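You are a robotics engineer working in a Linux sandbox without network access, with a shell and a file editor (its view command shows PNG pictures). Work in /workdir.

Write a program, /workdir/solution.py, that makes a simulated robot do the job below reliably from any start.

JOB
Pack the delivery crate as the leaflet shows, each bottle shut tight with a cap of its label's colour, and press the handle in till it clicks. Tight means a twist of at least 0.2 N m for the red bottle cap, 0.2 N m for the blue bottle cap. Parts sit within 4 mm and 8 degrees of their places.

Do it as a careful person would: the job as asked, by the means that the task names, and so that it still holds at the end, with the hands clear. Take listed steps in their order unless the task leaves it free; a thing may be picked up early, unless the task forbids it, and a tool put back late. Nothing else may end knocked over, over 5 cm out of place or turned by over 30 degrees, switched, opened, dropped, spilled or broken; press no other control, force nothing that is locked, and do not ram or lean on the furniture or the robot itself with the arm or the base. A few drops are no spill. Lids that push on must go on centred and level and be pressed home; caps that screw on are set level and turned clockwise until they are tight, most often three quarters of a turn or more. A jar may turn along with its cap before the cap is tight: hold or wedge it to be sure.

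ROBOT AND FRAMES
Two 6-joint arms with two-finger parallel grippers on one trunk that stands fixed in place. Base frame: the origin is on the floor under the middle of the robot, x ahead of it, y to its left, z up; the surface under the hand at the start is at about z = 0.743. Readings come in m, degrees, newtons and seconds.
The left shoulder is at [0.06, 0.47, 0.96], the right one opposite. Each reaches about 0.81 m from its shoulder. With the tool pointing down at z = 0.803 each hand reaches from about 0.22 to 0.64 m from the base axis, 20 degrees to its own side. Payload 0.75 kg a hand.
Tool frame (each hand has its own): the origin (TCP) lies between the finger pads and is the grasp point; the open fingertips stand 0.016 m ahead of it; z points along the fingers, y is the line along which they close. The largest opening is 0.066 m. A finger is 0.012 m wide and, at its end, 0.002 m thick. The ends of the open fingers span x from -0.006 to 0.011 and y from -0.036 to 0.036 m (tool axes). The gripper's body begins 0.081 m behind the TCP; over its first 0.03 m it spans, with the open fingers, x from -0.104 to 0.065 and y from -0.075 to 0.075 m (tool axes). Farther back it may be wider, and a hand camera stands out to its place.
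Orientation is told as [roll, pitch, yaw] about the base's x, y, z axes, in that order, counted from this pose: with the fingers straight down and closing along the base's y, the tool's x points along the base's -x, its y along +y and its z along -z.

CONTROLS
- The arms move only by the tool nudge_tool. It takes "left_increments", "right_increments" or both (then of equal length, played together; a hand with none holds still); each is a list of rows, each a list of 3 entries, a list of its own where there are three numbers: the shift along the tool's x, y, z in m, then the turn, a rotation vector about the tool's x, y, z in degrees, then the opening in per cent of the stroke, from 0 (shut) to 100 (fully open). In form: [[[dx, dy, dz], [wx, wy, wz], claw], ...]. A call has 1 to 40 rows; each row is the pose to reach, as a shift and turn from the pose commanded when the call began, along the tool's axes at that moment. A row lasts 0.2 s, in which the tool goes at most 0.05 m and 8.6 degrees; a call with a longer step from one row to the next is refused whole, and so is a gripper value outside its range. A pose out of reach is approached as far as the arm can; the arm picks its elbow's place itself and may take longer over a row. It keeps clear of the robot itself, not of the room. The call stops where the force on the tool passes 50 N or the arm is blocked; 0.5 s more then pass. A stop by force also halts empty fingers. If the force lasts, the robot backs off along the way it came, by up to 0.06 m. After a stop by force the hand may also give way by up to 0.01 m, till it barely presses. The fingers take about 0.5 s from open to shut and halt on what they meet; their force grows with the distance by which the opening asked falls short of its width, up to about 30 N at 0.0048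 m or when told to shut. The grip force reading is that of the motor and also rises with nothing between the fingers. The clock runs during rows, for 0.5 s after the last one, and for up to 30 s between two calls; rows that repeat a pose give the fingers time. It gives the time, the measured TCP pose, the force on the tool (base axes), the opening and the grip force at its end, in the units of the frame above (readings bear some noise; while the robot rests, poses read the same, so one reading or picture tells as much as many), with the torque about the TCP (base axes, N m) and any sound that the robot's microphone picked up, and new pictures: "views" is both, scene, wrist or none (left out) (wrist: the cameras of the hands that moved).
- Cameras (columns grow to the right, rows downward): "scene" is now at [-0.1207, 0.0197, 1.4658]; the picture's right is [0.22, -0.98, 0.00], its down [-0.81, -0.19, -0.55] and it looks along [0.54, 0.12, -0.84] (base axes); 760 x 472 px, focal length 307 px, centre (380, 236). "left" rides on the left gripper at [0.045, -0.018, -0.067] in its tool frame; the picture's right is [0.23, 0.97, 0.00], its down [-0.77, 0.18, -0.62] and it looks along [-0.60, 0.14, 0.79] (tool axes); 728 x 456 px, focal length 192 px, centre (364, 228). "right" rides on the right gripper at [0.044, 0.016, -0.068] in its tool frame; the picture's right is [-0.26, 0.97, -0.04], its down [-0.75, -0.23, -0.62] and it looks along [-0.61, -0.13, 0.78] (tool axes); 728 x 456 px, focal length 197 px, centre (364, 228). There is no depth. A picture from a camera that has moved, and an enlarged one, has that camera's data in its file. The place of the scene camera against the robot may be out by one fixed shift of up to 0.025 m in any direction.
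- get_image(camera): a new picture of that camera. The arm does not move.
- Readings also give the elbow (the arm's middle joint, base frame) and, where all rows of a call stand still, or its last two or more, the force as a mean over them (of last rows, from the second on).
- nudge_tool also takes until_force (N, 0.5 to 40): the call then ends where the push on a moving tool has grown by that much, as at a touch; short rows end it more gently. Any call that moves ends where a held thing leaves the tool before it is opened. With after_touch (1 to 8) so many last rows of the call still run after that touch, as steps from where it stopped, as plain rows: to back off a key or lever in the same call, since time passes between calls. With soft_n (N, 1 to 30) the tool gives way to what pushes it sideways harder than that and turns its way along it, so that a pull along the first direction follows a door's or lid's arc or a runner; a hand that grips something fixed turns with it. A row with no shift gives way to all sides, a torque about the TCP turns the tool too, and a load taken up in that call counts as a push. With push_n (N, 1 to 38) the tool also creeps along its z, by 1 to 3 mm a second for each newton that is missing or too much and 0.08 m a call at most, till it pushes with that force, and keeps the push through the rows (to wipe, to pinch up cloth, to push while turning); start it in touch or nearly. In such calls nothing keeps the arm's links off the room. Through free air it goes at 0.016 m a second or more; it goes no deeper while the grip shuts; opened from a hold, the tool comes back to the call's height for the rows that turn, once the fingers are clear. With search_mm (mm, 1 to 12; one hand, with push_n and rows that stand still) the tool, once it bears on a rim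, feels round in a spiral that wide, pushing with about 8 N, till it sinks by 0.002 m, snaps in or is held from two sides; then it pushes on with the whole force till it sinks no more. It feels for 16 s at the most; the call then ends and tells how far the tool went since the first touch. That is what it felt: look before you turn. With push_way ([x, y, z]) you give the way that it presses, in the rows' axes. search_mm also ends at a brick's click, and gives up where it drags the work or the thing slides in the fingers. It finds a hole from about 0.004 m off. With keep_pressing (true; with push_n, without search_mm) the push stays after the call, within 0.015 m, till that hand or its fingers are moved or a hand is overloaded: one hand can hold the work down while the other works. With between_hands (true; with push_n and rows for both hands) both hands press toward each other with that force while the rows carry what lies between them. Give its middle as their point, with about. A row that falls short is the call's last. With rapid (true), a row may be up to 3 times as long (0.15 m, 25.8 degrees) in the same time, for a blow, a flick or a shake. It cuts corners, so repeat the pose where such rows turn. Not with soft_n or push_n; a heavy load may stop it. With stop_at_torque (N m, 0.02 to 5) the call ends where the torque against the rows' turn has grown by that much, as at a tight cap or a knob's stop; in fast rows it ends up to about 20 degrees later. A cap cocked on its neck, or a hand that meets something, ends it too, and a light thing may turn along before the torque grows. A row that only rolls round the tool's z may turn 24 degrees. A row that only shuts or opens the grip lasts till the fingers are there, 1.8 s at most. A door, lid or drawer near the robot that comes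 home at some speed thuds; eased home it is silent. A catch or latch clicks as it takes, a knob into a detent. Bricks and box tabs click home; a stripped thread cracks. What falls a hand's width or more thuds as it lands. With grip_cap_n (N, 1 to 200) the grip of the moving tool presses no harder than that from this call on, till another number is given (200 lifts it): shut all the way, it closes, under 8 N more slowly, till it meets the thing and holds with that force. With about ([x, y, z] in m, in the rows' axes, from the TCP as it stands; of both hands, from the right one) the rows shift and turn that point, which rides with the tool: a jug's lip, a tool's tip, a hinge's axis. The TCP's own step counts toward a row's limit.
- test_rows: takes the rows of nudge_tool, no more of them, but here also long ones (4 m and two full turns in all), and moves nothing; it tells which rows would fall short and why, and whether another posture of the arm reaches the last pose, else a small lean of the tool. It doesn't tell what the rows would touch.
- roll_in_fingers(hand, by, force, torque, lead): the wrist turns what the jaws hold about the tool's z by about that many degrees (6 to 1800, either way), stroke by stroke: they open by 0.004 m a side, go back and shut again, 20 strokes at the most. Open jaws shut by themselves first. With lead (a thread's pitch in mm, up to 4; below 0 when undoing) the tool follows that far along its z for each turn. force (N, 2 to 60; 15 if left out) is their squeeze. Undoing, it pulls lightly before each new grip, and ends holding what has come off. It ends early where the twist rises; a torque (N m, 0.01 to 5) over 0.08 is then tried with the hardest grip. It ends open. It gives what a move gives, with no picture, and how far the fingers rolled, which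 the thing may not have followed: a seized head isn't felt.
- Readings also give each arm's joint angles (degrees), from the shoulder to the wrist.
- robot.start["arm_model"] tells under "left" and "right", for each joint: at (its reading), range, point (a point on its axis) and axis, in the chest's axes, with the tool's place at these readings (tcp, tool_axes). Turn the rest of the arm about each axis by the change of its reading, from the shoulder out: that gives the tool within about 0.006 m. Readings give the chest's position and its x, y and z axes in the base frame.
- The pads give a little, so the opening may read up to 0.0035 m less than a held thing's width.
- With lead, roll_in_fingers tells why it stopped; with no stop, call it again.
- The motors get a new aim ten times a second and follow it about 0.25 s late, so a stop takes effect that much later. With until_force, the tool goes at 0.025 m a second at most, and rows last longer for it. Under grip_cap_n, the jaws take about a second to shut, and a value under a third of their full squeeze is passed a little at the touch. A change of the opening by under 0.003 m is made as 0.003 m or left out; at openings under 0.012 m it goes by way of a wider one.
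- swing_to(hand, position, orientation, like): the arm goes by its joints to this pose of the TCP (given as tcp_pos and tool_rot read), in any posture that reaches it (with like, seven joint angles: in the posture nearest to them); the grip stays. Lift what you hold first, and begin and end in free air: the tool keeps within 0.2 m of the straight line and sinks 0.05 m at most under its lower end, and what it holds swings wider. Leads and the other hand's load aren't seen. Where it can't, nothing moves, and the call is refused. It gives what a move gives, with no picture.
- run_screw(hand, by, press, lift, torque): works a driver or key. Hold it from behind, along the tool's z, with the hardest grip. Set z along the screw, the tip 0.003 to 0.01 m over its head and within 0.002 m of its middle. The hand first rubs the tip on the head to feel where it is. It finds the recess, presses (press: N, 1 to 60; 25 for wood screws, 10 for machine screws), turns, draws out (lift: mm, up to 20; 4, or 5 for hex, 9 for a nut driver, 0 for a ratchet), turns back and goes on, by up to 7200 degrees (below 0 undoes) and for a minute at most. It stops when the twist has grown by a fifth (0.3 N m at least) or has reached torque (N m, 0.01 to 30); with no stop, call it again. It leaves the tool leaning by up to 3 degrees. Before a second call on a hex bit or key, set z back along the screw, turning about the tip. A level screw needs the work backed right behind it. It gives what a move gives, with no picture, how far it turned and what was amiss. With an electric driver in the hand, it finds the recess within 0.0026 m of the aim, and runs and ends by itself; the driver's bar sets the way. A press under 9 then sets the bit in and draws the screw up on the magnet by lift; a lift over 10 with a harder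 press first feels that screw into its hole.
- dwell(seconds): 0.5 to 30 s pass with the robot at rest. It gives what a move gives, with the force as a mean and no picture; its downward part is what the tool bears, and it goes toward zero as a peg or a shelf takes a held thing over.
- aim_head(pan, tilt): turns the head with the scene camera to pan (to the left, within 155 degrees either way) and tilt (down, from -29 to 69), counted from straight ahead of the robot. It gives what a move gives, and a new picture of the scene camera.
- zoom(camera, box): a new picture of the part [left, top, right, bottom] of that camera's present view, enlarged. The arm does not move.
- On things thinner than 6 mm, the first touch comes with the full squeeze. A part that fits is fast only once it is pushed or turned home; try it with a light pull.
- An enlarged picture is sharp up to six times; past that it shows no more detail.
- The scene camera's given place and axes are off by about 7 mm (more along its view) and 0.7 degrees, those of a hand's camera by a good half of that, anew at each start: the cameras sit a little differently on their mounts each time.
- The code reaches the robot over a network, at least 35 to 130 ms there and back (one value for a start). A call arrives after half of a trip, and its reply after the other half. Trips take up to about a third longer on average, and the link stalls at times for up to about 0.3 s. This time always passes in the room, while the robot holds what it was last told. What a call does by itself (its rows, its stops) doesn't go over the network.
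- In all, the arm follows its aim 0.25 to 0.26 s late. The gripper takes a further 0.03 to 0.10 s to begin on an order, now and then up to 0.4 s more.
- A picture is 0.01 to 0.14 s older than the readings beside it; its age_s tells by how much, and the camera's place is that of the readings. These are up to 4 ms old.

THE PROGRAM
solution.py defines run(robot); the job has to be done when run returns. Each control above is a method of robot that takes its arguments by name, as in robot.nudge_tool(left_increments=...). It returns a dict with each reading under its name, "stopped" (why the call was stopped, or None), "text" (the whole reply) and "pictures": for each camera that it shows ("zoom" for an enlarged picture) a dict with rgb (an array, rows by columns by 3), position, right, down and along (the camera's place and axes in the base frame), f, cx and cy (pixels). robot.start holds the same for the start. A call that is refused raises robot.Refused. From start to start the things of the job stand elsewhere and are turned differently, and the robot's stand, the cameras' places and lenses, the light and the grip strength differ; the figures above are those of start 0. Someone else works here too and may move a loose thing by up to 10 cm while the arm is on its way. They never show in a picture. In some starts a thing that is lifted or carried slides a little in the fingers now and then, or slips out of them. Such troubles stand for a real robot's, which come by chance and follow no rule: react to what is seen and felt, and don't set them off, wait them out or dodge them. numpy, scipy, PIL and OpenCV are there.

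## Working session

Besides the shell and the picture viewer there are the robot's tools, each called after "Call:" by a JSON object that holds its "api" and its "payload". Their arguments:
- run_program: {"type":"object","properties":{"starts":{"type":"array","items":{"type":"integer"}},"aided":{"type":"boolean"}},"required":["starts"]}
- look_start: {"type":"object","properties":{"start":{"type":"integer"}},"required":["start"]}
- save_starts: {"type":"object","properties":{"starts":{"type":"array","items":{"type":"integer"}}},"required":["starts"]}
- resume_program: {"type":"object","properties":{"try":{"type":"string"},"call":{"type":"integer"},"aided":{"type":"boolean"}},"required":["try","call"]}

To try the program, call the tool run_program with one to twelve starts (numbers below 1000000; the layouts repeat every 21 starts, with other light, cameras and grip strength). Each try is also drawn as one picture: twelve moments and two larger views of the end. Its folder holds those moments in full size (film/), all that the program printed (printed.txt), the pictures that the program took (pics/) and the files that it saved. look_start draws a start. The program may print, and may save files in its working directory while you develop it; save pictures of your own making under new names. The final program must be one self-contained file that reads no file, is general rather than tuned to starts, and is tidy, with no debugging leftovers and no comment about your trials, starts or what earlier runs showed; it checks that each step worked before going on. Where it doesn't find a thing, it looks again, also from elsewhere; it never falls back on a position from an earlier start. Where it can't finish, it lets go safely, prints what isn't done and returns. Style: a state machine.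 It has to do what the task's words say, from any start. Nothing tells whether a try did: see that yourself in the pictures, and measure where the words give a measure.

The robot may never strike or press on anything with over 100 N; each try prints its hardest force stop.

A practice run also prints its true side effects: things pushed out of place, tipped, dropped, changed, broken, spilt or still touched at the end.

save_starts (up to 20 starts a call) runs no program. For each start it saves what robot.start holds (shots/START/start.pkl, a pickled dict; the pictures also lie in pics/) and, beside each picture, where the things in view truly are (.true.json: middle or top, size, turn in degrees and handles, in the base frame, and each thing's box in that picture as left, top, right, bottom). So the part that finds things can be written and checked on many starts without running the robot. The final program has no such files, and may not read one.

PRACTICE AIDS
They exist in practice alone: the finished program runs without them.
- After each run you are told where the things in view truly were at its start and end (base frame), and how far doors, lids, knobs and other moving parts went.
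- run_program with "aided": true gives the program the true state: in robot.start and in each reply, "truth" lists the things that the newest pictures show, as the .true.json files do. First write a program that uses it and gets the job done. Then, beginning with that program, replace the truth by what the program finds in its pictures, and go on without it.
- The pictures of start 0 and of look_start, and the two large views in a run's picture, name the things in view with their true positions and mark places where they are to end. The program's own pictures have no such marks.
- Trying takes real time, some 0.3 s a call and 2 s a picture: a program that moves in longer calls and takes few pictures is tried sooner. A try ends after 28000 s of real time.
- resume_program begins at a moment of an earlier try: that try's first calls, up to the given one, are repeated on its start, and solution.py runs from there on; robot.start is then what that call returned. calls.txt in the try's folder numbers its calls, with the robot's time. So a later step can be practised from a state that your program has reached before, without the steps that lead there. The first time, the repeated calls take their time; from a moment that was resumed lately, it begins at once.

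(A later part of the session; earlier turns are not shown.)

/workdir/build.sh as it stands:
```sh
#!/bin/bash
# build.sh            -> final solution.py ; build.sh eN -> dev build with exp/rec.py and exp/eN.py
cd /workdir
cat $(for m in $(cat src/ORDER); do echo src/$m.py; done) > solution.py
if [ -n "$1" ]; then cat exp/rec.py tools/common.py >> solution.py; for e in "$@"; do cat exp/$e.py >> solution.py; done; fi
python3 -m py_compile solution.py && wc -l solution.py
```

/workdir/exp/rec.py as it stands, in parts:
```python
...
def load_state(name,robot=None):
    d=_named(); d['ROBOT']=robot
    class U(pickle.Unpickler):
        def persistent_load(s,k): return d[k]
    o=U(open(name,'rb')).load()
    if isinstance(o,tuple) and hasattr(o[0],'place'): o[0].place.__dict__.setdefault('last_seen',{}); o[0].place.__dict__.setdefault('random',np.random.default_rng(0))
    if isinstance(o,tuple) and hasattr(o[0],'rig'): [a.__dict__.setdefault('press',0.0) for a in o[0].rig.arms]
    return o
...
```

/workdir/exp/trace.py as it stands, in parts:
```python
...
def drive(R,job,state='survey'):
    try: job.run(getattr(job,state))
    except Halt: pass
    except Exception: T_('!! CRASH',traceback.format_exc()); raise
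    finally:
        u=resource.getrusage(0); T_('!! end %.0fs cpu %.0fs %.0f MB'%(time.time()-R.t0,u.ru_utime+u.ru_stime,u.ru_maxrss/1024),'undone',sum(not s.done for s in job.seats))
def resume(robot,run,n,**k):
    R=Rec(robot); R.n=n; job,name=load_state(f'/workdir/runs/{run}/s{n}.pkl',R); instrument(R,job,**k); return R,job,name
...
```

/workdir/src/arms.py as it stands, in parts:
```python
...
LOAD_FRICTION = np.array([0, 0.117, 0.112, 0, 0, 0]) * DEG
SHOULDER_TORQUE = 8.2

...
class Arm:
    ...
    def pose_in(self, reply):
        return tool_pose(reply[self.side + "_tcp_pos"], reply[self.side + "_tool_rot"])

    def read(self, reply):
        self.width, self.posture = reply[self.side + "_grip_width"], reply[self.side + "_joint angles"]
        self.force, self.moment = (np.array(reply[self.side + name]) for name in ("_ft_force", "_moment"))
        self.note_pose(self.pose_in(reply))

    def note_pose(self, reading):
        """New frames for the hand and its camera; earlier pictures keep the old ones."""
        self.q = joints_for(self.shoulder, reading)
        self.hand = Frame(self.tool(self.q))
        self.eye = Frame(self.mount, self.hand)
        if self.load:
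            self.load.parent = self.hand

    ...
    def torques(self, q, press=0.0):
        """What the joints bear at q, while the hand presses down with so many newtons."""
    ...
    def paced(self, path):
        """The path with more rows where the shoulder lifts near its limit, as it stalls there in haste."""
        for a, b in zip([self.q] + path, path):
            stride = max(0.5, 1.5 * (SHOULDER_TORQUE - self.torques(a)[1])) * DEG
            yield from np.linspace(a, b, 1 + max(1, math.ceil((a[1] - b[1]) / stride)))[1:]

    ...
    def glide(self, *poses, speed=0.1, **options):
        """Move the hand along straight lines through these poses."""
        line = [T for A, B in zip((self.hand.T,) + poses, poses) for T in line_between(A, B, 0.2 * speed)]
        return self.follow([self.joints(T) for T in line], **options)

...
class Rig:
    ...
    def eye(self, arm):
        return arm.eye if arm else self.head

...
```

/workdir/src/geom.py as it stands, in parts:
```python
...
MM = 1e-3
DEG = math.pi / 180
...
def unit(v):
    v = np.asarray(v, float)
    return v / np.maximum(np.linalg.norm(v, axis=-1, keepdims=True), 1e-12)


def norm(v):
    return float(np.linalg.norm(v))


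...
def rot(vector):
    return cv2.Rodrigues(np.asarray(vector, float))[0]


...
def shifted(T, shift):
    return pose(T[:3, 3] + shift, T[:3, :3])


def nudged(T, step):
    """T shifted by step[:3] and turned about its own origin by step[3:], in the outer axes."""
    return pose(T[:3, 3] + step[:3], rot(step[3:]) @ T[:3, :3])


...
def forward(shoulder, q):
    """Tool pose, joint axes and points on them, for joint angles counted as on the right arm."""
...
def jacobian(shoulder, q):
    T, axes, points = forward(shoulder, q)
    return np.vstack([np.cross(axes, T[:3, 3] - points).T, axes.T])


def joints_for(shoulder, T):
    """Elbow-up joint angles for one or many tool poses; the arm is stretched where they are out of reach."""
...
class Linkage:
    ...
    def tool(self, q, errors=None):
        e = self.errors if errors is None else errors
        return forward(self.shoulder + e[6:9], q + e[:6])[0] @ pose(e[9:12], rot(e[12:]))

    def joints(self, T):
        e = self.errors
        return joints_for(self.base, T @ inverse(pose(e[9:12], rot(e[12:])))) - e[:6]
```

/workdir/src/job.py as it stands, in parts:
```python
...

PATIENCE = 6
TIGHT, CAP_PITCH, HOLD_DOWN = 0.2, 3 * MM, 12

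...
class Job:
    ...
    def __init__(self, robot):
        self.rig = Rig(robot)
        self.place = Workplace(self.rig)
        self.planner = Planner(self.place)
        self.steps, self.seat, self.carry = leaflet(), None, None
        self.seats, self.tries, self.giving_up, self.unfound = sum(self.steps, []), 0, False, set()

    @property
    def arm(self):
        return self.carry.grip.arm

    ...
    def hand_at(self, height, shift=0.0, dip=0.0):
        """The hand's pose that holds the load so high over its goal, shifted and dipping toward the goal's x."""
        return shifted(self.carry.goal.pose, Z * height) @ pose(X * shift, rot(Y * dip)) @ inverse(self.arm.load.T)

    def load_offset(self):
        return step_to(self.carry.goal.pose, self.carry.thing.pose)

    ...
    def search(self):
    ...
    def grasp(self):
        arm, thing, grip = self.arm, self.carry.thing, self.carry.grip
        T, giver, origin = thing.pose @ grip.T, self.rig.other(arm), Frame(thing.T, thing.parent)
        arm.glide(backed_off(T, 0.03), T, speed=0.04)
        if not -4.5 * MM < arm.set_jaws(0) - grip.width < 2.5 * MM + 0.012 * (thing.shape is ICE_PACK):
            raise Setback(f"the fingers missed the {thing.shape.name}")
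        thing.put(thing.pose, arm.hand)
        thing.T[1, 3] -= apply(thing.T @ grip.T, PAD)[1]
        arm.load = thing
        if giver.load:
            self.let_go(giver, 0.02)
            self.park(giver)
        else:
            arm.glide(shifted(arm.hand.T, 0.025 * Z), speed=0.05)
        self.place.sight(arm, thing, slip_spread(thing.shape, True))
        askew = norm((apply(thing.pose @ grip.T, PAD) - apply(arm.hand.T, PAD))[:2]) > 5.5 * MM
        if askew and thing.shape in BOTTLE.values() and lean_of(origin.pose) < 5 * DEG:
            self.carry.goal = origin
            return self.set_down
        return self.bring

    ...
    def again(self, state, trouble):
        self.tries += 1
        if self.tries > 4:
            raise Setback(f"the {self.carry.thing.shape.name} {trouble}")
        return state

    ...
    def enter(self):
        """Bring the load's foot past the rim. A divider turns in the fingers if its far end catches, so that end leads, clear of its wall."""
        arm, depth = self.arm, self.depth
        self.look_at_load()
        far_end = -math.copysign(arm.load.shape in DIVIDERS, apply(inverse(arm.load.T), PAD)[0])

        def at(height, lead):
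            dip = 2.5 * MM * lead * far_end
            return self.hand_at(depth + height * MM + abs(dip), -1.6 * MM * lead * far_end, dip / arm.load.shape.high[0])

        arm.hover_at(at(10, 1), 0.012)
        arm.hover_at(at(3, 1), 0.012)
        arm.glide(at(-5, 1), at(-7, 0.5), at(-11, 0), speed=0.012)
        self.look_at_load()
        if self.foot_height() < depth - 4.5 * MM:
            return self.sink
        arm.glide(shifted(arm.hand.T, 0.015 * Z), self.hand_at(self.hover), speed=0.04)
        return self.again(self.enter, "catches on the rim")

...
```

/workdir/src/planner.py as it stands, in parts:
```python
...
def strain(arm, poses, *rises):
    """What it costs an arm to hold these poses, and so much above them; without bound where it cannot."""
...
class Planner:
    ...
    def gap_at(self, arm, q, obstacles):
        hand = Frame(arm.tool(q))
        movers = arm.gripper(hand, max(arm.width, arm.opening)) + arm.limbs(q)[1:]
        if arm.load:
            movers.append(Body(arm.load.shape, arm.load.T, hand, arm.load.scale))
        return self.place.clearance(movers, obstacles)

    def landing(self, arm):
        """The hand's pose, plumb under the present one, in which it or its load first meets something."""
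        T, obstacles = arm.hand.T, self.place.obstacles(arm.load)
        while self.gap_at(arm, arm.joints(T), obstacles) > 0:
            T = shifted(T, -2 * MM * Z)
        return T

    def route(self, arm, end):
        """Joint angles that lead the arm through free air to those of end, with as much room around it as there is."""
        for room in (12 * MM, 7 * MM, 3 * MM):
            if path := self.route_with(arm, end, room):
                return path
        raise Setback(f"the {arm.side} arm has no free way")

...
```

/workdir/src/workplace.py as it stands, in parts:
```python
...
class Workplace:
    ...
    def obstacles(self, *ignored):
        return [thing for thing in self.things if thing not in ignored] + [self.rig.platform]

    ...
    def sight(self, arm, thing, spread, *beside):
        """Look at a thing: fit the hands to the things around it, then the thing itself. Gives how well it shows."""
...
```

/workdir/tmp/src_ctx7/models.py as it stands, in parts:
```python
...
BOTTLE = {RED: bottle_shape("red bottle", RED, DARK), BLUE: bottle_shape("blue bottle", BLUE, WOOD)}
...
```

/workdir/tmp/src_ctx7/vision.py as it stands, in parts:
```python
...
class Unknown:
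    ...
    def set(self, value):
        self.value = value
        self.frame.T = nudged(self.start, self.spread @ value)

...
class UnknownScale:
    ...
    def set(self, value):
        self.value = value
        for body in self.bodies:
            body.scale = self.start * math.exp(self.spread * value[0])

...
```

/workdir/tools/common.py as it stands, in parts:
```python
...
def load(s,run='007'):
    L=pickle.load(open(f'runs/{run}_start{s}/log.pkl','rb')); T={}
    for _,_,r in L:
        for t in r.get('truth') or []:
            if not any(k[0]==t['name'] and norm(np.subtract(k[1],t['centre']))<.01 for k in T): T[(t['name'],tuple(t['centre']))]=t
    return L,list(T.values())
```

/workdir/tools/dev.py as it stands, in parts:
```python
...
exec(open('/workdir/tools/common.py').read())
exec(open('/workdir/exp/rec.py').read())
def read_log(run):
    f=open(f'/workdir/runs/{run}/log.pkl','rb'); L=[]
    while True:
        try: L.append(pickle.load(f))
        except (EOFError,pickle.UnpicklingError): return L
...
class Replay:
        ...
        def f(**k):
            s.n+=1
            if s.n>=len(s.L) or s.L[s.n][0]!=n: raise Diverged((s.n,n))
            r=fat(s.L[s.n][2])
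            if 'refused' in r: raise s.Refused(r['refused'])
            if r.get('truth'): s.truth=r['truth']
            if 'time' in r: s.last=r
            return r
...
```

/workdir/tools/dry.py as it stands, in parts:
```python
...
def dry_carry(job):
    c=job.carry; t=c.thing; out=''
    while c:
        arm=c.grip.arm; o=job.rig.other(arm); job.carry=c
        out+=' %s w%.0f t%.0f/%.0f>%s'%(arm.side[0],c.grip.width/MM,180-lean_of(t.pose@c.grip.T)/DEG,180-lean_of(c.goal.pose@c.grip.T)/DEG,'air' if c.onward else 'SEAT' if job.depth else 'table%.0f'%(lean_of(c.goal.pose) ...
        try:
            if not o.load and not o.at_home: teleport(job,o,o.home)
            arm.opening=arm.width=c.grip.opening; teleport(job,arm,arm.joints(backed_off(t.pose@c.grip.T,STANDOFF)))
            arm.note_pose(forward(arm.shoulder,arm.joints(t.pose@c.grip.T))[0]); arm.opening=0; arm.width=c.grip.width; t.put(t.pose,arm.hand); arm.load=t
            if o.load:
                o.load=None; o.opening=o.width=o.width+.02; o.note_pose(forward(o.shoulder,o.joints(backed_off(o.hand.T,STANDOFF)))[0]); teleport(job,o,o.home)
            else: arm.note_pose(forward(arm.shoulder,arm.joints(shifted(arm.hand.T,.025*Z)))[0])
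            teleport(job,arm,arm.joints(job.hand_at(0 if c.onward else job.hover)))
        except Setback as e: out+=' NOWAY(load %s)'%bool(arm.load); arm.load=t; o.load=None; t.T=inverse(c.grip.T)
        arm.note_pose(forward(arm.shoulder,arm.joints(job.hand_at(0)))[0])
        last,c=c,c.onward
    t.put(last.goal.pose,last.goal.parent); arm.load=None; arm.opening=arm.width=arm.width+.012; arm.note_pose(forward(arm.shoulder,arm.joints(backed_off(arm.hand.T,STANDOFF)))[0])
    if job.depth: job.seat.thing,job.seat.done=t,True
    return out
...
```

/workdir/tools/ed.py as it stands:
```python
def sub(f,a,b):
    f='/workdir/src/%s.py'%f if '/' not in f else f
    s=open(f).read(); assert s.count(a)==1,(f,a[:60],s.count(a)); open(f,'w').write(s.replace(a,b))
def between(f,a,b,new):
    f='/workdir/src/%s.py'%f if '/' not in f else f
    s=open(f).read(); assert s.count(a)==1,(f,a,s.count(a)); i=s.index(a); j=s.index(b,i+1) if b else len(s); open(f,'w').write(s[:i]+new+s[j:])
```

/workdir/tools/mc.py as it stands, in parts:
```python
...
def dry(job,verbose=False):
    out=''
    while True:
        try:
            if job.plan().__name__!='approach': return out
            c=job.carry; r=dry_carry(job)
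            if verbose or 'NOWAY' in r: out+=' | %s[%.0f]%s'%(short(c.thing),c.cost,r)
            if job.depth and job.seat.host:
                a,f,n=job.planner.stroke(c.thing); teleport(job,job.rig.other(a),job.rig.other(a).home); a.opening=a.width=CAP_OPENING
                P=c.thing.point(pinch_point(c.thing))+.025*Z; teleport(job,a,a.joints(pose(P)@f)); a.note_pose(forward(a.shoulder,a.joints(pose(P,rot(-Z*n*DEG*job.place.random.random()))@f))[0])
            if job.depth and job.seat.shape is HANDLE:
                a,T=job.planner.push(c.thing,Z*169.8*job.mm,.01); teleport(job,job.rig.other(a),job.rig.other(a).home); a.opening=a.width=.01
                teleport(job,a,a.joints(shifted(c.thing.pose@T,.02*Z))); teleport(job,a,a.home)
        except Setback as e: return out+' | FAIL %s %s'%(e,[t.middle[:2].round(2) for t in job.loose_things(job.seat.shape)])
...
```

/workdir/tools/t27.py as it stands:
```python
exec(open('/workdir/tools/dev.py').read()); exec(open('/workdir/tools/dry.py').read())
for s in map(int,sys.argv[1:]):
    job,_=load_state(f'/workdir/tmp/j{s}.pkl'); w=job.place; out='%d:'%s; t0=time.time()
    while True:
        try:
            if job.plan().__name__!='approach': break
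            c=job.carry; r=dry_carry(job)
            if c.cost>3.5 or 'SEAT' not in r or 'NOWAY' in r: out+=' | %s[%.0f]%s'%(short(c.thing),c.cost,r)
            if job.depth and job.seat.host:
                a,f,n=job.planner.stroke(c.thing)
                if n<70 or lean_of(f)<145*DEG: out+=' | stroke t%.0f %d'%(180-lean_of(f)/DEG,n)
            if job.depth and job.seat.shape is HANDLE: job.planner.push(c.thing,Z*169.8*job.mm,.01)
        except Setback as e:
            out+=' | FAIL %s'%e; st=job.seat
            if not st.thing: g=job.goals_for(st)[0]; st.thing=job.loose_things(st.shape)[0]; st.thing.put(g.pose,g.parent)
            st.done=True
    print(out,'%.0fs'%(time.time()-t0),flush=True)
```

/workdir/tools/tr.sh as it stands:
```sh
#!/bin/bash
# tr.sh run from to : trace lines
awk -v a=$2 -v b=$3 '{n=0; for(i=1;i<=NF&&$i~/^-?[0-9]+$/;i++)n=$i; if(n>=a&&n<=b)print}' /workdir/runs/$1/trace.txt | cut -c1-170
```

```bash
cd /workdir/tools; export OMP_NUM_THREADS=1; cat > t71.py <<'E'
exec(open('/workdir/tools/dev.py').read())
run=sys.argv[1]; n=int(sys.argv[2])
job,name=load_state(f'/workdir/runs/{run}/s{n}.pkl'); L=read_log(run); a=job.arm; w=job.place
a.trim=np.eye(4); path=list(a.paced(job.planner.route(a,a.joints(job.hand_at(job.hover)))))
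print('scale',w.crate.scale,'start',(a.q/DEG).round(1))
for k,q in enumerate(path[:24],1): print(k,(q/DEG).round(1),'tau',a.torques(q)[1:3].round(2),'gap %.0f'%(job.planner.gap_at(a,q,w.obstacles(a.load))/MM),(a.tool(q)[:3,3]/MM).round())
r=L[n+1][2]; print(len(L[n+1][1][a.side+'_increments']),{k:v for k,v in r.items() if k.startswith(a.side)})
E
python3 t71.py 043_start2109 422
```

```text
scale 1.0266978540131242 start [ 42.1  57.   40.5 -23.5  36.2  28.6]
1 [ 42.1  56.6  39.2 -22.7  37.7  27.6] tau [8.15 3.79] gap 18 [636. -25. 916.]
2 [ 42.1  56.2  37.9 -22.   39.2  26.7] tau [8.15 3.8 ] gap 18 [636. -25. 927.]
3 [ 42.1  55.9  36.7 -21.2  40.7  25.7] tau [8.14 3.81] gap 20 [635. -25. 937.]
4 [ 42.1  56.   30.5 -19.1  46.4  22.8] tau [8.14 3.8 ] gap 20 [635. -25. 968.]
5 [ 42.1  56.   30.5 -19.1  46.4  22.8] tau [8.14 3.8 ] gap 20 [635. -25. 968.]
6 [ 42.1  55.5  30.8 -19.1  46.6  22.7] tau [8.13 3.8 ] gap 20 [635. -26. 971.]
7 [ 42.1  55.   31.  -19.   46.9  22.6] tau [8.11 3.8 ] gap 20 [634. -26. 975.]
8 [ 42.1  54.6  31.2 -18.9  47.1  22.5] tau [8.09 3.8 ] gap 20 [633. -27. 979.]
9 [ 42.1  54.1  31.5 -18.9  47.3  22.4] tau [8.08 3.8 ] gap 20 [632. -28. 982.]
10 [ 42.1  53.6  31.7 -18.8  47.6  22.3] tau [8.06 3.8 ] gap 20 [631. -29. 986.]
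11 [ 42.1  53.1  32.  -18.7  47.8  22.2] tau [8.04 3.8 ] gap 20 [630. -30. 990.]
12 [ 42.1  52.6  32.2 -18.6  48.   22.1] tau [8.02 3.8 ] gap 20 [629. -30. 993.]
13 [ 42.1  52.1  32.4 -18.6  48.3  22. ] tau [8.  3.8] gap 20 [628. -31. 997.]
14 [ 42.1  51.6  32.7 -18.5  48.5  21.9] tau [7.98 3.79] gap 20 [ 627.  -32. 1000.]
15 [ 42.1  51.2  32.7 -18.4  49.   21.7] tau [7.96 3.79] gap 20 [ 626.  -33. 1005.]
16 [ 42.1  50.7  32.7 -18.3  49.4  21.5] tau [7.94 3.79] gap 20 [ 625.  -34. 1010.]
17 [ 42.1  50.2  32.7 -18.2  49.9  21.3] tau [7.92 3.79] gap 20 [ 624.  -35. 1015.]
18 [ 42.1  49.7  32.7 -18.   50.3  21.2] tau [7.9  3.78] gap 20 [ 623.  -36. 1019.]
19 [ 42.1  49.3  32.7 -17.9  50.8  21. ] tau [7.88 3.78] gap 20 [ 622.  -37. 1024.]
20 [ 42.1  48.8  32.7 -17.8  51.2  20.8] tau [7.85 3.78] gap 20 [ 621.  -38. 1029.]
21 [ 42.1  48.3  32.7 -17.7  51.7  20.6] tau [7.83 3.77] gap 20 [ 619.  -39. 1033.]
22 [ 42.1  47.9  32.3 -17.5  52.5  20.3] tau [7.8  3.76] gap 20 [ 618.  -41. 1040.]
23 [ 42.1  47.4  31.8 -17.3  53.4  20. ] tau [7.77 3.76] gap 20 [ 616.  -42. 1046.]
24 [ 42.1  47.   31.4 -17.1  54.2  19.7] tau [7.75 3.75] gap 20 [ 615.  -43. 1053.]
26 {'right_tcp_pos': [0.6223, -0.0256, 0.9346], 'right_tool_rot': [-4.5, -44.6, 29.0], 'right_ft_force': [1.9, 2.9, -4.4], 'right_moment': [-0.05, 0.03, 0.01], 'right_grip_width': 0.0272, 'right_grasp_force': 32.9, 'right_joint angles': [42.1, 56.3, 0.0, 33.9, -18.3, 48.3, 21.9], 'right_elbow': [0.27, -0.2809, 1.0768], "right joints allow a turn about the tool's z of": [150.0, -190.0]}
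```

```bash
cd /workdir/tools; export OMP_NUM_THREADS=1; cat > t72.py <<'E'
# shoulder torque at every bottle 'bring'
exec(open('/workdir/tools/dev.py').read())
import glob,re
for d in sorted(glob.glob('/workdir/runs/04[23]_start*')+glob.glob('/workdir/runs/034_start*')):
    run=d.split('/')[-1]; out=[]
    lines=open(d+'/trace.txt').read().split('\n')
    for i,l in enumerate(lines):
        m=re.search(r'(\d+) BRING',l)
        if m:
            job,name=load_state(f'{d}/s{m[1]}.pkl'); a=job.arm
            if a.load and a.load.shape in BOTTLE.values():
                e=[x for x in lines[i-3:i] if 'move err' in x]
                out.append('%.1f(%s)'%(a.torques(a.q)[1],e[0].split()[5] if e else ''))
    print(run,'%.2f'%job.place.crate.scale,*out)
E
python3 t72.py; python3 t71.py 043_start2109 425 | cut -c1-150 | awk 'NR<14&&NR%2==1||NR>25'
```

```text
034_start13 0.93 2.4() 3.5() 7.0(-1.3) 6.4() 7.0(-3.7)
034_start14 0.96 4.1() 6.9() 6.1() 5.8()
034_start15 0.98 5.5() 7.8() 6.1() 5.2()
034_start16 0.94 5.1() 6.4() 4.6() 5.4()
034_start17 0.94 5.1() 6.7(-4.5) 7.5() 6.0(-4.1) 7.0()
034_start18 0.95 4.9() 4.0() 6.7() 7.5(-6.0)
034_start19 1.08 7.4() 5.7() 7.5() 8.5(3.5)
034_start20 0.94 6.4() 7.0() 5.9() 6.9()
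042_start1011 0.99 6.2() 7.6() 7.4(5.2) 6.8()
042_start1012 0.96 4.9() 7.4() 6.0() 6.5()
042_start1016 1.04 6.5() 7.1() 6.4() 8.2() 8.2(3.8) 6.5()
042_start1018 1.05 7.8() 6.3() 7.2() 6.0() 7.9()
042_start1020 0.93 5.3() 4.2() 7.3() 4.7() 7.4()
042_start2022 0.96 7.4() 7.0() 4.3() 7.6()
042_start35007 1.02 6.0() 8.1(7.5) 6.7(3.9) 7.4(3.9)
042_start999998 0.94 6.3() 7.1() 5.9() 6.8(5.2)
043_start2101 1.08 6.5() 8.6() 8.2() 8.3()
043_start2102 0.95 4.6() 7.0(3.5) 6.8() 5.7() 7.3(4.6)
043_start2105 1.05 7.4() 7.1() 8.1(-4.4) 5.6()
043_start2107 0.97 6.5() 4.9() 7.2() 7.8()
043_start2108 1.04 6.4(3.8) 8.2(8.9) 7.1() 6.0() 8.1(4.4) 6.0()
043_start2109 1.03 5.2() 6.8(-4.6) 8.2(-4.4) 8.1() 6.4(-3.7) 6.5()
043_start2111 0.97 5.7() 6.3() 8.0(6.6) 5.2()
043_start2112 0.93 5.3() 4.2() 7.2(-3.9) 7.4(-3.8)
scale 1.0266978540131242 start [ 42.   56.1  34.1 -18.4  48.   22.2]
2 [ 41.   55.3  35.9 -16.6  46.2  19.5] tau [8.07 3.75] gap 20 [630. -38. 934.]
4 [ 39.8  54.5  37.7 -14.1  44.4  15.9] tau [8.05 3.76] gap 20 [635. -45. 933.]
6 [ 38.6  53.7  39.6 -11.7  42.6  12.3] tau [8.03 3.77] gap 20 [640. -51. 932.]
8 [37.3 52.8 41.5 -8.6 40.9  7.9] tau [8.01 3.77] gap 20 [644. -59. 931.]
10 [35.8 51.9 43.5 -4.8 39.2  2.7] tau [7.98 3.78] gap 20 [649. -68. 929.]
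12 [34.3 51.1 45.4 -0.8 37.8 -2.9] tau [7.94 3.77] gap 20 [652. -78. 928.]
16 {'right_tcp_pos': [0.6565, -0.0927, 0.9181], 'right_tool_rot': [-4.3, -45.4, 43.6], 'right_ft_force': [8.6, 5.4, -6.4], 'right_moment': [0.0, -0.05
```

```bash
cd /workdir/tools; export OMP_NUM_THREADS=1; cat > t73.py <<'E'
# bottle weight from joint torque readings: wrist pitch/elbow/shoulder, while carried in free air
exec(open('/workdir/tools/dev.py').read())
import glob,re
for d in sorted(glob.glob('/workdir/runs/04[23]_start*')+glob.glob('/workdir/runs/034_start1[789]')):
    run=d.split('/')[-1]; up=[];dn=[]
    for l in open(d+'/trace.txt').read().split('\n'):
        m=re.search(r'(\d+) (BRING|SINK|ENTER)',l)
        if m:
            job,name=load_state(f'{d}/s{m[1]}.pkl'); a=job.arm
            if a.load and a.load.shape in BOTTLE.values():
                tau=jacobian(a.shoulder,a.q).T@np.r_[a.force,a.moment]; t=a.torques(a.q); ld=a.load; a.load=None; t=t-a.torques(a.q)
                (up if m[2]=='BRING' else dn if m[2]=='SINK' else []).append((tau[1]/t[1],tau[2]/t[2],tau[4]-t[4],t[4]))
    up,dn=np.array(up),np.array(dn); al=np.vstack([up,dn])
    print(run,'%.2f'%job.place.crate.scale,'ratio up',np.median(up[:,:2],0),'down',np.median(dn[:,:2],0),'wrist %.2f'%(1+al[:,2]@al[:,3]/(al[:,3]@al[:,3])))
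E
python3 t73.py
```

```text
034_start17 0.94 ratio up [2.46 1.87] down [0.47 0.27] wrist 0.88
034_start18 0.95 ratio up [2.08 1.88] down [0.36 0.08] wrist 0.03
034_start19 1.08 ratio up [1.48 1.31] down [0.33 0.24] wrist 0.50
042_start1011 0.99 ratio up [1.64 1.6 ] down [-0.21 -0.57] wrist 0.39
042_start1012 0.96 ratio up [1.63 1.49] down [-0.05 -0.02] wrist 0.41
042_start1016 1.04 ratio up [1.44 1.42] down [0.22 0.14] wrist 0.95
042_start1018 1.05 ratio up [2.05 1.96] down [0.74 0.82] wrist 1.01
042_start1020 0.93 ratio up [2.02 1.82] down [0.13 0.2 ] wrist 0.97
042_start2022 0.96 ratio up [1.96 1.69] down [0.46 0.21] wrist 1.21
042_start35007 1.02 ratio up [1.44 1.36] down [ 0.03 -0.26] wrist 0.67
042_start999998 0.94 ratio up [1.49 1.34] down [-0.17 -0.25] wrist 0.47
043_start2101 1.08 ratio up [1.87 1.84] down [0.37 0.35] wrist 1.06
043_start2102 0.95 ratio up [1.44 1.37] down [ 0.14 -0.02] wrist -0.18
043_start2105 1.05 ratio up [2.17 2.18] down [0.67 0.49] wrist 0.73
043_start2107 0.97 ratio up [1.76 1.72] down [0.28 0.31] wrist 0.88
043_start2108 1.04 ratio up [1.39 1.28] down [0.16 0.02] wrist -0.36
043_start2109 1.03 ratio up [2.5  2.37] down [0.9  0.68] wrist 0.98
043_start2111 0.97 ratio up [1.42 1.31] down [-0.27 -0.32] wrist 0.28
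043_start2112 0.93 ratio up [2.86 2.47] down [1.01 0.87] wrist 0.45
```

```bash
cd /workdir; export OMP_NUM_THREADS=1; PYTHONPATH=tools python3 - <<'E'
from ed import *
sub('planner','''    def landing(self, arm):''','''    def lift_off(self, arm):
        """Poses that lift a load. One that may be too far out for the shoulder is first drawn in low, where the table can help."""
        start, obstacles = shifted(arm.hand.T, 0.01 * Z), self.place.obstacles(arm.load)
        room, inward = min(8 * MM, self.gap_at(arm, arm.joints(start), obstacles)), unit((arm.shoulder - start[:3, 3]) * (1, 1, 0))
        poses = [start]
        for heading in range(-75, 76, 15) if room > 2 * MM and arm.torques(arm.q)[1] > EASY_TORQUE else ():
            lane = (shifted(start, rot(Z * heading * DEG) @ inward * distance * MM) for distance in range(10, 121, 10))
            poses += itertools.takewhile(lambda T: strain(arm, T, 0) < math.inf and self.gap_at(arm, arm.joints(T), obstacles) >= room, lane)
        best = min(poses, key=lambda T: max(arm.torques(arm.joints(T))[1], EASY_TORQUE) + 2 * norm(T - start))
        return [start, best] * (best is not start) + [shifted(best, 0.015 * Z)]

    def landing(self, arm):''')
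sub('arms','SHOULDER_TORQUE = 8.2','EASY_TORQUE, SHOULDER_TORQUE = 7.4, 8.2')
sub('job','''            arm.glide(shifted(arm.hand.T, 0.025 * Z), speed=0.05)
        self.place.sight(arm, thing, slip''','''            arm.glide(*self.planner.lift_off(arm), speed=0.05)
        self.place.sight(arm, thing, slip''')
sub('/workdir/tools/dry.py','''            else: arm.note_pose(forward(arm.shoulder,arm.joints(shifted(arm.hand.T,.025*Z)))[0])''','''            else:
                t0=arm.torques(arm.q)[1]; ps=job.planner.lift_off(arm); d=norm((ps[-1]-arm.hand.T)[:2,3]); arm.note_pose(forward(arm.shoulder,arm.joints(ps[-1]))[0])
                if t0>7.6: out+=' TAU %.1f>%.1f(%.0f)'%(t0,arm.torques(arm.q)[1],d/MM)''')
sub('/workdir/tools/t27.py',"or 'NOWAY' in r","or 'NOWAY' in r or 'TAU' in r")
E
cd tools; (python3 t27.py 0 1 2 3 4 5 6 7 8 9 10 > ../tmp/t27a.txt 2>&1 &); python3 t27.py 11 12 13 14 15 16 17 18 19 20 > ../tmp/t27b.txt 2>&1; sleep 20; cat ../tmp/t27[ab].txt | grep -oE "^[0-9]+:|TAU [0-9.>()]+|NOWAY|FAIL.*|Error.*" | tr '\n' ' ' | sed 's/TAU //g'
```

```text
0: 8.1>7.4(50) 1: 8.7>7.6(80) 8.2>7.3(60) 8.3>7.3(70) 2: 3: 4: 5: 8.1>7.4(70) 6: 7.6>7.4(20) 7: 7.8>7.4(30) 8: 8.2>7.4(80) 8.3>7.4(70) 9: 8.1>7.3(60) 10: 7.8>7.4(30) 7.9>7.4(40) 11: 8.0>7.3(50) 12: 13: 14: 15: 7.7>7.4(30) 16: 17: 18: 19: 8.5>7.4(80) 20: 
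```

```bash
cd /workdir; cat exp/e20.py; grep -E "APPROACH" runs/043_start2101/trace.txt | sed -E 's/^([-0-9]+ )*([0-9]+) A/\2 A/' | cut -c1-60 | sed -n '1,2p;6,11p'
```

```text
CASES=[('030_start6',559),('034_start13',716),('034_start15',823)]
def run(robot):
    def miss(c):
        j,_=load_state('/workdir/runs/%s/s%d.pkl'%c); return sum(abs(a.q-joints_for(a.shoulder,a.pose_in(robot.start))).max() for a in j.rig.arms)
    R,job,name=resume(robot,*min(CASES,key=miss),pics=False,stop=lambda j,n:n=='plan' and sum(s.done for s in j.seats)>done)
    done=sum(s.done for s in job.seats); drive(R,job,name)
57 APPROACH left LD cost 1.1 open 20 tilt 10 10 (0, 0, 10)
66 APPROACH left LD cost 0.9 open 30 tilt 10 10 (0, 0, 10)
209 APPROACH right IP cost 2.8 open 64 tilt 50 50 (0, 30.8, 
258 APPROACH right IP cost 4.1 open 64 tilt 30 30 (0, -30.8,
303 APPROACH left BB cost 1.4 open 56 tilt 30 30 (48, 30.8, 
348 APPROACH left BB cost 3.2 open 56 tilt 50 50 (48, -30.8,
393 APPROACH left RB cost 1.5 open 66 tilt 30 30 (-48, 30.8,
438 APPROACH right RB cost 2.4 open 56 tilt 40 40 (-48, -30.
```

```bash
cd /workdir; grep -E "BRING" runs/043_start2102/trace.txt | sed -E 's/^([-0-9]+ )*([0-9]+) B/\2 B/' | tr '\n' ' '; cat > exp/e21.py <<'E'
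def move_crate(dx,dy,a):
    def f(job,name):
        c=job.place.crate; c.T=nudged(c.T,np.r_[dx*MM,dy*MM,0,0,0,a*DEG]); job.place.crate.T=c.T; return name
    return f
same=lambda job,name:name
CASES={('043_start2109',407):same,('043_start2101',348):same,('043_start2102',69):move_crate(-45,-80,0),('043_start2102',241):move_crate(-40,-70,12),('043_start2102',112):lambda j,n:'abandon'}
def run(robot):
    def miss(c):
        j,_=load_state('/workdir/runs/%s/s%d.pkl'%c); return sum(abs(a.q-joints_for(a.shoulder,a.pose_in(robot.start))).max() for a in j.rig.arms)
    case=min(CASES,key=miss)
    R,job,name=resume(robot,*case,pics=True,stop=lambda j,n:n=='plan' and sum(s.done for s in j.seats)>done)
    done=sum(s.done for s in job.seats); drive(R,job,CASES[case](job,name))
E
./build.sh trace e21; ls runs/043_start2102/s{69,241,112}.pkl
```

```text
71 BRING 127 BRING 182 BRING 225 BRING 269 BRING 314 BRING 357 BRING 402 BRING 434 BRING 479 BRING 549 BRING 669 BRING 775 BRING 872 BRING 971 BRING 988 BRING 2457 solution.pyls: cannot access 'runs/043_start2102/s69.pkl': No such file or directory
ls: cannot access 'runs/043_start2102/s241.pkl': No such file or directory
ls: cannot access 'runs/043_start2102/s112.pkl': No such file or directory
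```

```bash
cd /workdir; sed -i "s/2102',69)/2102',71)/; s/2102',241)/2102',225)/; s/2102',112)/2102',127)/" exp/e21.py; ./build.sh trace e21
```

```text
2457 solution.py
```

Call:
{"api": "resume_program", "payload": {"try": "043_start2109", "call": 407, "aided": true}}

```text
start 2109: the program ran to its end; ended at 513 s after 43 calls; force stops 0; side effects: none; picture: runs/044_start2109/film.png
truly, at the start (base frame, m): long divider middle [0.508, 0.28, 0.779], turned 110.0 degrees; short divider middle [0.486, 0.264, 0.779], turned 110.0 degrees; ice pack middle [0.616, -0.28, 0.796], turned 140.0 degrees; short divider middle [0.43, 0.252, 0.779], turned 110.0 degrees; ice pack middle [0.677, 0.131, 0.796], turned 12.0 degrees; black coffee bottle middle [0.633, 0.331, 0.818], turned -135.0 degrees; black coffee bottle middle [0.544, -0.205, 0.818], turned 70.0 degrees; milk coffee bottle middle [0.638, -0.018, 0.818], turned 159.0 degrees; milk coffee bottle middle [0.508, -0.352, 0.818], turned -94.0 degrees; red bottle cap middle [0.598, -0.133, 0.755], turned -120.0 degrees; red bottle cap middle [0.338, 0.014, 0.755], turned -139.0 degrees; blue bottle cap middle [0.326, -0.109, 0.755], turned 119.0 degrees; blue bottle cap middle [0.341, 0.094, 0.755], turned -101.0 degrees; carrying handle middle [0.377, -0.265, 0.757], turned -95.0 degrees; slotted stand middle [0.469, 0.266, 0.757], turned -70.0 degrees; delivery crate middle [0.494, 0.051, 0.781], turned -113.0 degrees
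truly, at the end (base frame, m): long divider middle [0.494, 0.05, 0.783], turned 68.0 degrees; short divider middle [0.488, 0.034, 0.783], turned 157.0 degrees; ice pack middle [0.524, 0.038, 0.806], turned -112.0 degrees; short divider middle [0.501, 0.066, 0.783], turned 157.0 degrees; ice pack middle [0.465, 0.062, 0.806], turned 68.0 degrees; black coffee bottle middle [0.543, 0.082, 0.828], turned -113.0 degrees; black coffee bottle middle [0.544, -0.205, 0.818], turned 70.0 degrees; milk coffee bottle middle [0.446, 0.017, 0.828], turned 157.0 degrees; milk coffee bottle middle [0.505, -0.007, 0.828], turned -112.0 degrees; red bottle cap middle [0.598, -0.133, 0.755], turned -120.0 degrees; red bottle cap middle [0.338, 0.014, 0.755], turned -139.0 degrees; blue bottle cap middle [0.326, -0.109, 0.755], turned 119.0 degrees; blue bottle cap middle [0.341, 0.094, 0.755], turned -101.0 degrees; carrying handle middle [0.377, -0.265, 0.757], turned -95.0 degrees; delivery crate middle [0.495, 0.05, 0.781], turned -112.0 degrees; slotted stand middle [0.468, 0.266, 0.757], turned -70.0 degrees
```

Call:
{"api": "resume_program", "payload": {"try": "043_start2102", "call": 71, "aided": true}}

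```text
start 2102: the program ran to its end; ended at 206 s after 77 calls; force stops 0; side effects: none; picture: runs/045_start2102/film.png
truly, at the start (base frame, m): long divider middle [0.355, 0.268, 0.769], turned 87.0 degrees; short divider middle [0.317, 0.271, 0.769], turned 87.0 degrees; ice pack middle [0.544, 0.387, 0.785], turned -99.0 degrees; short divider middle [0.279, 0.273, 0.769], turned 87.0 degrees; ice pack middle [0.642, 0.066, 0.785], turned -136.0 degrees; black coffee bottle middle [0.633, -0.105, 0.805], turned 142.0 degrees; black coffee bottle middle [0.595, -0.194, 0.805], turned 6.0 degrees; milk coffee bottle middle [0.441, 0.278, 0.805], turned 54.0 degrees; milk coffee bottle middle [0.604, 0.181, 0.805], turned -160.0 degrees; red bottle cap middle [0.615, 0.26, 0.748], turned 143.0 degrees; red bottle cap middle [0.302, 0.143, 0.748], turned 77.0 degrees; blue bottle cap middle [0.308, -0.097, 0.748], turned 83.0 degrees; blue bottle cap middle [0.585, 0.319, 0.748], turned 152.0 degrees; carrying handle middle [0.43, -0.118, 0.749], turned -80.0 degrees; delivery crate middle [0.491, 0.123, 0.771], turned -78.0 degrees; slotted stand middle [0.317, 0.271, 0.749], turned -93.0 degrees
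truly, at the end (base frame, m): long divider middle [0.491, 0.122, 0.773], turned -78.0 degrees; short divider middle [0.315, 0.271, 0.769], turned 87.0 degrees; ice pack middle [0.544, 0.387, 0.785], turned -99.0 degrees; short divider middle [0.277, 0.274, 0.769], turned 87.0 degrees; ice pack middle [0.642, 0.066, 0.785], turned -136.0 degrees; black coffee bottle middle [0.633, -0.105, 0.805], turned 142.0 degrees; black coffee bottle middle [0.595, -0.194, 0.805], turned 6.0 degrees; milk coffee bottle middle [0.441, 0.278, 0.805], turned 54.0 degrees; milk coffee bottle middle [0.604, 0.181, 0.805], turned -160.0 degrees; red bottle cap middle [0.615, 0.26, 0.748], turned 143.0 degrees; red bottle cap middle [0.302, 0.143, 0.748], turned 77.0 degrees; blue bottle cap middle [0.308, -0.097, 0.748], turned 83.0 degrees; blue bottle cap middle [0.585, 0.319, 0.748], turned 152.0 degrees; carrying handle middle [0.43, -0.118, 0.749], turned -80.0 degrees; delivery crate middle [0.491, 0.123, 0.771], turned -78.0 degrees; slotted stand middle [0.315, 0.271, 0.749], turned -93.0 degrees
```

Call:
{"api": "resume_program", "payload": {"try": "043_start2102", "call": 127, "aided": true}}

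```text
start 2102: the program ran to its end; ended at 183 s after 4 calls; force stops 0; side effects: none; picture: runs/046_start2102/film.png
truly, at the start (base frame, m): long divider middle [0.355, 0.268, 0.769], turned 87.0 degrees; short divider middle [0.317, 0.271, 0.769], turned 87.0 degrees; ice pack middle [0.544, 0.387, 0.785], turned -99.0 degrees; short divider middle [0.279, 0.273, 0.769], turned 87.0 degrees; ice pack middle [0.642, 0.066, 0.785], turned -136.0 degrees; black coffee bottle middle [0.633, -0.105, 0.805], turned 142.0 degrees; black coffee bottle middle [0.595, -0.194, 0.805], turned 6.0 degrees; milk coffee bottle middle [0.441, 0.278, 0.805], turned 54.0 degrees; milk coffee bottle middle [0.604, 0.181, 0.805], turned -160.0 degrees; red bottle cap middle [0.615, 0.26, 0.748], turned 143.0 degrees; red bottle cap middle [0.302, 0.143, 0.748], turned 77.0 degrees; blue bottle cap middle [0.308, -0.097, 0.748], turned 83.0 degrees; blue bottle cap middle [0.585, 0.319, 0.748], turned 152.0 degrees; carrying handle middle [0.43, -0.118, 0.749], turned -80.0 degrees; delivery crate middle [0.491, 0.123, 0.771], turned -78.0 degrees; slotted stand middle [0.317, 0.271, 0.749], turned -93.0 degrees
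truly, at the end (base frame, m): long divider middle [0.492, 0.122, 0.773], turned -78.0 degrees; short divider middle [0.316, 0.271, 0.769], turned 87.0 degrees; ice pack middle [0.544, 0.387, 0.785], turned -99.0 degrees; short divider middle [0.278, 0.274, 0.769], turned 87.0 degrees; ice pack middle [0.642, 0.066, 0.785], turned -136.0 degrees; black coffee bottle middle [0.633, -0.105, 0.805], turned 142.0 degrees; black coffee bottle middle [0.595, -0.194, 0.805], turned 6.0 degrees; milk coffee bottle middle [0.441, 0.278, 0.805], turned 54.0 degrees; milk coffee bottle middle [0.604, 0.181, 0.805], turned -160.0 degrees; red bottle cap middle [0.615, 0.26, 0.748], turned 143.0 degrees; red bottle cap middle [0.302, 0.143, 0.748], turned 77.0 degrees; blue bottle cap middle [0.308, -0.097, 0.748], turned 83.0 degrees; blue bottle cap middle [0.585, 0.319, 0.748], turned 152.0 degrees; carrying handle middle [0.43, -0.118, 0.749], turned -80.0 degrees; slotted stand middle [0.316, 0.271, 0.749], turned -93.0 degrees; delivery crate middle [0.491, 0.123, 0.771], turned -78.0 degrees
not done: short divider, short divider, ice pack, ice pack, red bottle, red bottle, blue bottle, blue bottle, red cap, red cap, blue cap, blue cap, handle
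```

```bash
cd /workdir; bash tools/tr.sh 044_start2109 415 425; echo; bash tools/tr.sh 045_start2102 71 135 | grep -v move; echo; cat runs/046_start2102/trace.txt
```

```text
415 fit 0.80 ok 
415 GRASP
417 shut 27.2
419 move err [-0.6 -0.4 -4.2 -0.1 0.5 -0.2] F [1 0 -8] w 27.2
423 fit 0.88 ok 
423 BRING
424 move off [-3.1 -0.9 69.2 -0.2 0.1 0.1] F [1 0 -3] w 27.2
424 ENTER

71 BRING
73 ENTER
77 fit 0.92 ok C[-69.2 60.1 -0.1] 
85 fit 0.93 ok LD[-0.5 0 -1.7 0 1.5 0] off [-2.9 1.7 50.1 -0.3 2.1 -0.3]
86 ENTER
90 fit 0.94 ok off [0.2 0.7 68.5 0 0.4 0.1]
97 fit 0.94 ok off [-2.0 5.1 52.6 0.3 0.2 0.3]
98 ENTER
102 fit 0.93 ok off [-0.6 1.3 68.4 0 0.7 0.1]
109 fit 0.93 ok off [-1.6 4.9 52.8 0.3 0.3 0.3]
110 ENTER
114 fit 0.91 ok off [0 0.3 66.7 0.2 0.6 0.2]
121 fit 0.91 ok off [-1.6 5.6 52.9 0.2 0.2 0.3]
122 ENTER
126 fit 0.92 ok off [-0.8 0.1 68.6 0.2 0.4 0]
133 fit 0.91 ok off [-0.8 -0.5 41.0 0.3 0.5 -0.1]
133 SINK

131 REPORT
131 !! end 4s cpu 1s 145 MB undone 13
```

```bash
cd /workdir; export OMP_NUM_THREADS=1; bash tools/tr.sh 045_start2102 77 133 | grep move; cd tools; cat t60.py | head -20; python3 t60.py 043
```

```text
79 move off [-2.1 -1.5 65.2 -0.2 2.0 0.3] F [3 -3 -1] w 4.4
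80 move off [-3.6 -0.3 55.6 -0.5 2.3 -0.1] F [-2 1 1] w 4.4
81 move off [-1.8 1.7 50.7 -0.2 0.6 0] F [-6 4 17] w 4.6
86 move off [1.0 0.4 68.3 0 0.3 0] F [5 -3 -1] w 4.6
91 move off [-2.2 1.0 65.1 -0.2 1.8 0.2] F [-4 3 0] w 4.4
92 move off [-2.7 0.7 56.4 -0.1 1.9 0.1] F [1 1 1] w 4.4
93 move off [-2.1 4.9 53.1 0.3 0.1 0.4] F [-4 4 18] w 4.6
98 move off [-0.5 1.6 69.1 0 0.1 0] F [4 -3 -2] w 4.4
103 move off [-1.3 0.9 65.9 -0.1 1.6 0.1] F [-4 2 0] w 4.4
104 move off [-1.8 0.9 59.0 0 1.9 0.1] F [1 0 1] w 4.4
105 move off [-1.4 5.0 53.0 0.4 0.1 0.3] F [-3 3 17] w 4.4
110 move off [0.2 0.3 66.7 0.1 0.2 0.2] F [5 -3 -1] w 4.4
115 move off [-1.5 0.8 63.5 0 2.0 0.2] F [-4 2 0] w 4.4
116 move off [-2.2 0.5 57.2 -0.1 2.1 0.3] F [0 0 1] w 4.4
117 move off [-1.2 5.3 53.3 0.3 -0.3 0.3] F [-3 3 16] w 4.6
122 move off [-0.7 0.6 68.7 0.2 0.1 -0.1] F [4 -3 -1] w 4.4
127 move off [-2.3 -0.7 65.9 0 1.8 0] F [-4 2 0] w 4.4
128 move off [0 2.4 61.0 0.5 1.5 0] F [0 0 1] w 4.4
129 move off [-0.4 -0.6 41.9 0.2 0.2 -0.1] F [1 -2 0] w 4.4
# enter/sink tries per shape, and lateral errors of the two free moves in enter
import glob,sys,re,collections,numpy as np
N=collections.defaultdict(list); S=collections.defaultdict(list); E=collections.defaultdict(list)
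for p in sys.argv[1:]:
  for d in sorted(glob.glob(f'../runs/{p}*')):
    L=[l.strip() for l in open(d+'/trace.txt')]; sh=None; n=s=0
    for i,l in enumerate(L):
        w=l.split()
        if w[1]=='APPROACH': sh=w[3]; n=s=0
        if w[1]=='ENTER':
            n+=1; m=[re.search(r'move off \[(.*?)\]',x) for x in L[i+2:i+4]]
            if all(m): E[sh[-1]].append([list(map(float,x.group(1).split()))[:2] for x in m])
        if w[1]=='SINK': s+=1
        if w[1] in('RELEASE','RECOVER') and n: k=sh if sh[-1]=='D' else sh[-1]; N[k].append(n*(1 if w[1]=='RELEASE' else -1)); S[k].append(s); n=0
for k in N: print(k,'enter',sorted(collections.Counter(N[k]).items()),'sink',sorted(collections.Counter(S[k]).items()))
for k in 'CBPH':
    e=np.array(E[k]); print(k,len(e),'rms',np.sqrt((e**2).sum(2).mean(0)).round(2),'slope %.2f'%((e[:,0]*e[:,1]).sum()/(e[:,0]**2).sum()))
LD enter [(-1, 1), (1, 5), (2, 3)] sink [(1, 9)]
SD enter [(1, 14), (2, 2)] sink [(1, 16)]
P enter [(1, 16)] sink [(1, 16)]
B enter [(1, 31), (3, 1)] sink [(1, 32)]
C enter [(1, 32)] sink [(1, 32)]
H enter [(1, 8)] sink [(1, 8)]
C 32 rms [1.2  0.98] slope 0.34
B 34 rms [3.21 3.12] slope 0.83
P 16 rms [2.28 2.07] slope 0.48
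H 8 rms [1.95 1.39] slope 0.42
```

```bash
cd /workdir; export OMP_NUM_THREADS=1; PYTHONPATH=tools python3 - <<'E'
from ed import *
sub('job','''            return self.hand_at(depth + height * MM + abs(dip), -1.6 * MM * lead * far_end, dip / arm.load.shape.high[0])
''','''            T = self.hand_at(depth + height * MM + abs(dip), -1.6 * MM * lead * far_end, dip / arm.load.shape.high[0])
            return shifted(T, -self.skid * RETRY_SHIFTS[self.tries] * MM)
''')
sub('job','''        arm.glide(shifted(arm.hand.T, 0.015 * Z), self.hand_at(self.hover), speed=0.04)
''','''        self.skid = unit(self.load_offset()[:3] * (1, 1, 0))
        arm.glide(shifted(arm.hand.T, 0.015 * Z), self.hand_at(self.hover), speed=0.04)
''')
sub('job','''        """Bring the load's foot past the rim. A divider turns in the fingers if its far end catches, so that end leads, clear of its wall."""''',
'''        """Bring the load's foot past the rim; where it skids over the rim instead, aim to the other side next time.

        A divider turns in the fingers if its far end catches, so that end leads, clear of its wall."""''')
sub('job','        if self.tries > 4:','        if self.tries >= len(RETRY_SHIFTS):')
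sub('job','PATIENCE = 6\n','PATIENCE, RETRY_SHIFTS = 6, (0, 0.8, 1.6, 0, -0.8, 1.2, 0.4)\n')
sub('job','''        self.seats, self.tries, self.giving_up, self.unfound = sum(self.steps, []), 0, False, set()
''','''        self.seats, self.giving_up, self.unfound = sum(self.steps, []), False, set()
        self.tries, self.skid = 0, np.zeros(3)
''')
sub('/workdir/exp/rec.py',"    return o\ndef extra","    if isinstance(o,tuple) and hasattr(o[0],'rig'): o[0].__dict__.setdefault('skid',np.zeros(3))\n    return o\ndef extra")
E
cd tools; python3 mc.py 9 10 25 | tr '|' '\n' | grep -B1 -A1 NOWAY; for r in 043_start2101 043_start2102 043_start2105 043_start2107 043_start2109 043_start2111 043_start2112; do awk -v r=$r '/APPROACH/{s=$4} /ENTER/{n++; if(n>1) print r,s,p2,"|",p1} /RELEASE|RECOVER/{n=0} /fit/{p1=$0; p2=q2} /move/{q2=q1; q1=$0}' ../runs/$r/trace.txt | sed -E 's/F \[[^]]*\] w [0-9.]+//; s/ +/ /g' | cut -c5-170; done
```

```text
 BB[1] r w31 t30/30>SEAT 
 BB[5] r w31 t70/70>SEAT TAU 8.2>7.9(20) NOWAY(load True) 
 RB[2] r w31 t40/40>SEAT 
start2102 LD 79 move off [-1.9 0.9 57.5 0 2.0 -0.1] | 84 fit 0.94 ok off [-1.8 5.2 52.8 0.2 0.4 0.3]
start2102 SD 134 move off [-2.0 -0.8 59.0 -0.1 2.3 0] | 139 fit 0.89 ok off [-1.2 -2.0 53.0 -0.4 -0.4 -0.1]
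start2102 RB 486 move off [10.3 11.3 53.4 0.8 -0.4 1.1] | 491 fit 0.60 ERR [-2 0 1] RB[3.2 -22.2 3.2 -12.9 -1.8 3.5] C[-0.2 1.6 0.2] off [16.5 -13.0 57.0 -13.4 -3.0 4
start2102 RB 498 move off [0 -1.8 58.9 0 -0.4 0] | 503 fit 0.56 ERR [-5 -1 1] RB[-8.4 4.9 -1.2 2.9 3.9 -3.1] C[-0.2 1.0 0.3] off [-6.9 3.2 47.3 2.4 3.4 -3.1]
start2105 LD 78 move off [-2.1 0.2 62.0 0 1.9 0.2] | 83 fit 0.92 ok C[1.8 0.7 0.1] off [0.3 0.2 54.0 0.4 -0.6 -0.1]
start2107 LD 78 move off [-3.4 0.9 59.7 0 2.1 0.5] | 83 fit 0.92 ok LD[-1.0 0 -1.3 0 1.9 0] off [-2.9 2.6 52.2 1.0 1.7 0.2]
start2109 SD 119 move off [3.0 1.2 61.8 0 -2.5 -0.1] | 124 fit 0.93 ok SD[1.5 0 -1.1 0 -2.5 0] C[0.2 1.0 0.2] off [3.1 1.3 54.6 0.2 -2.4 -0.1]
```

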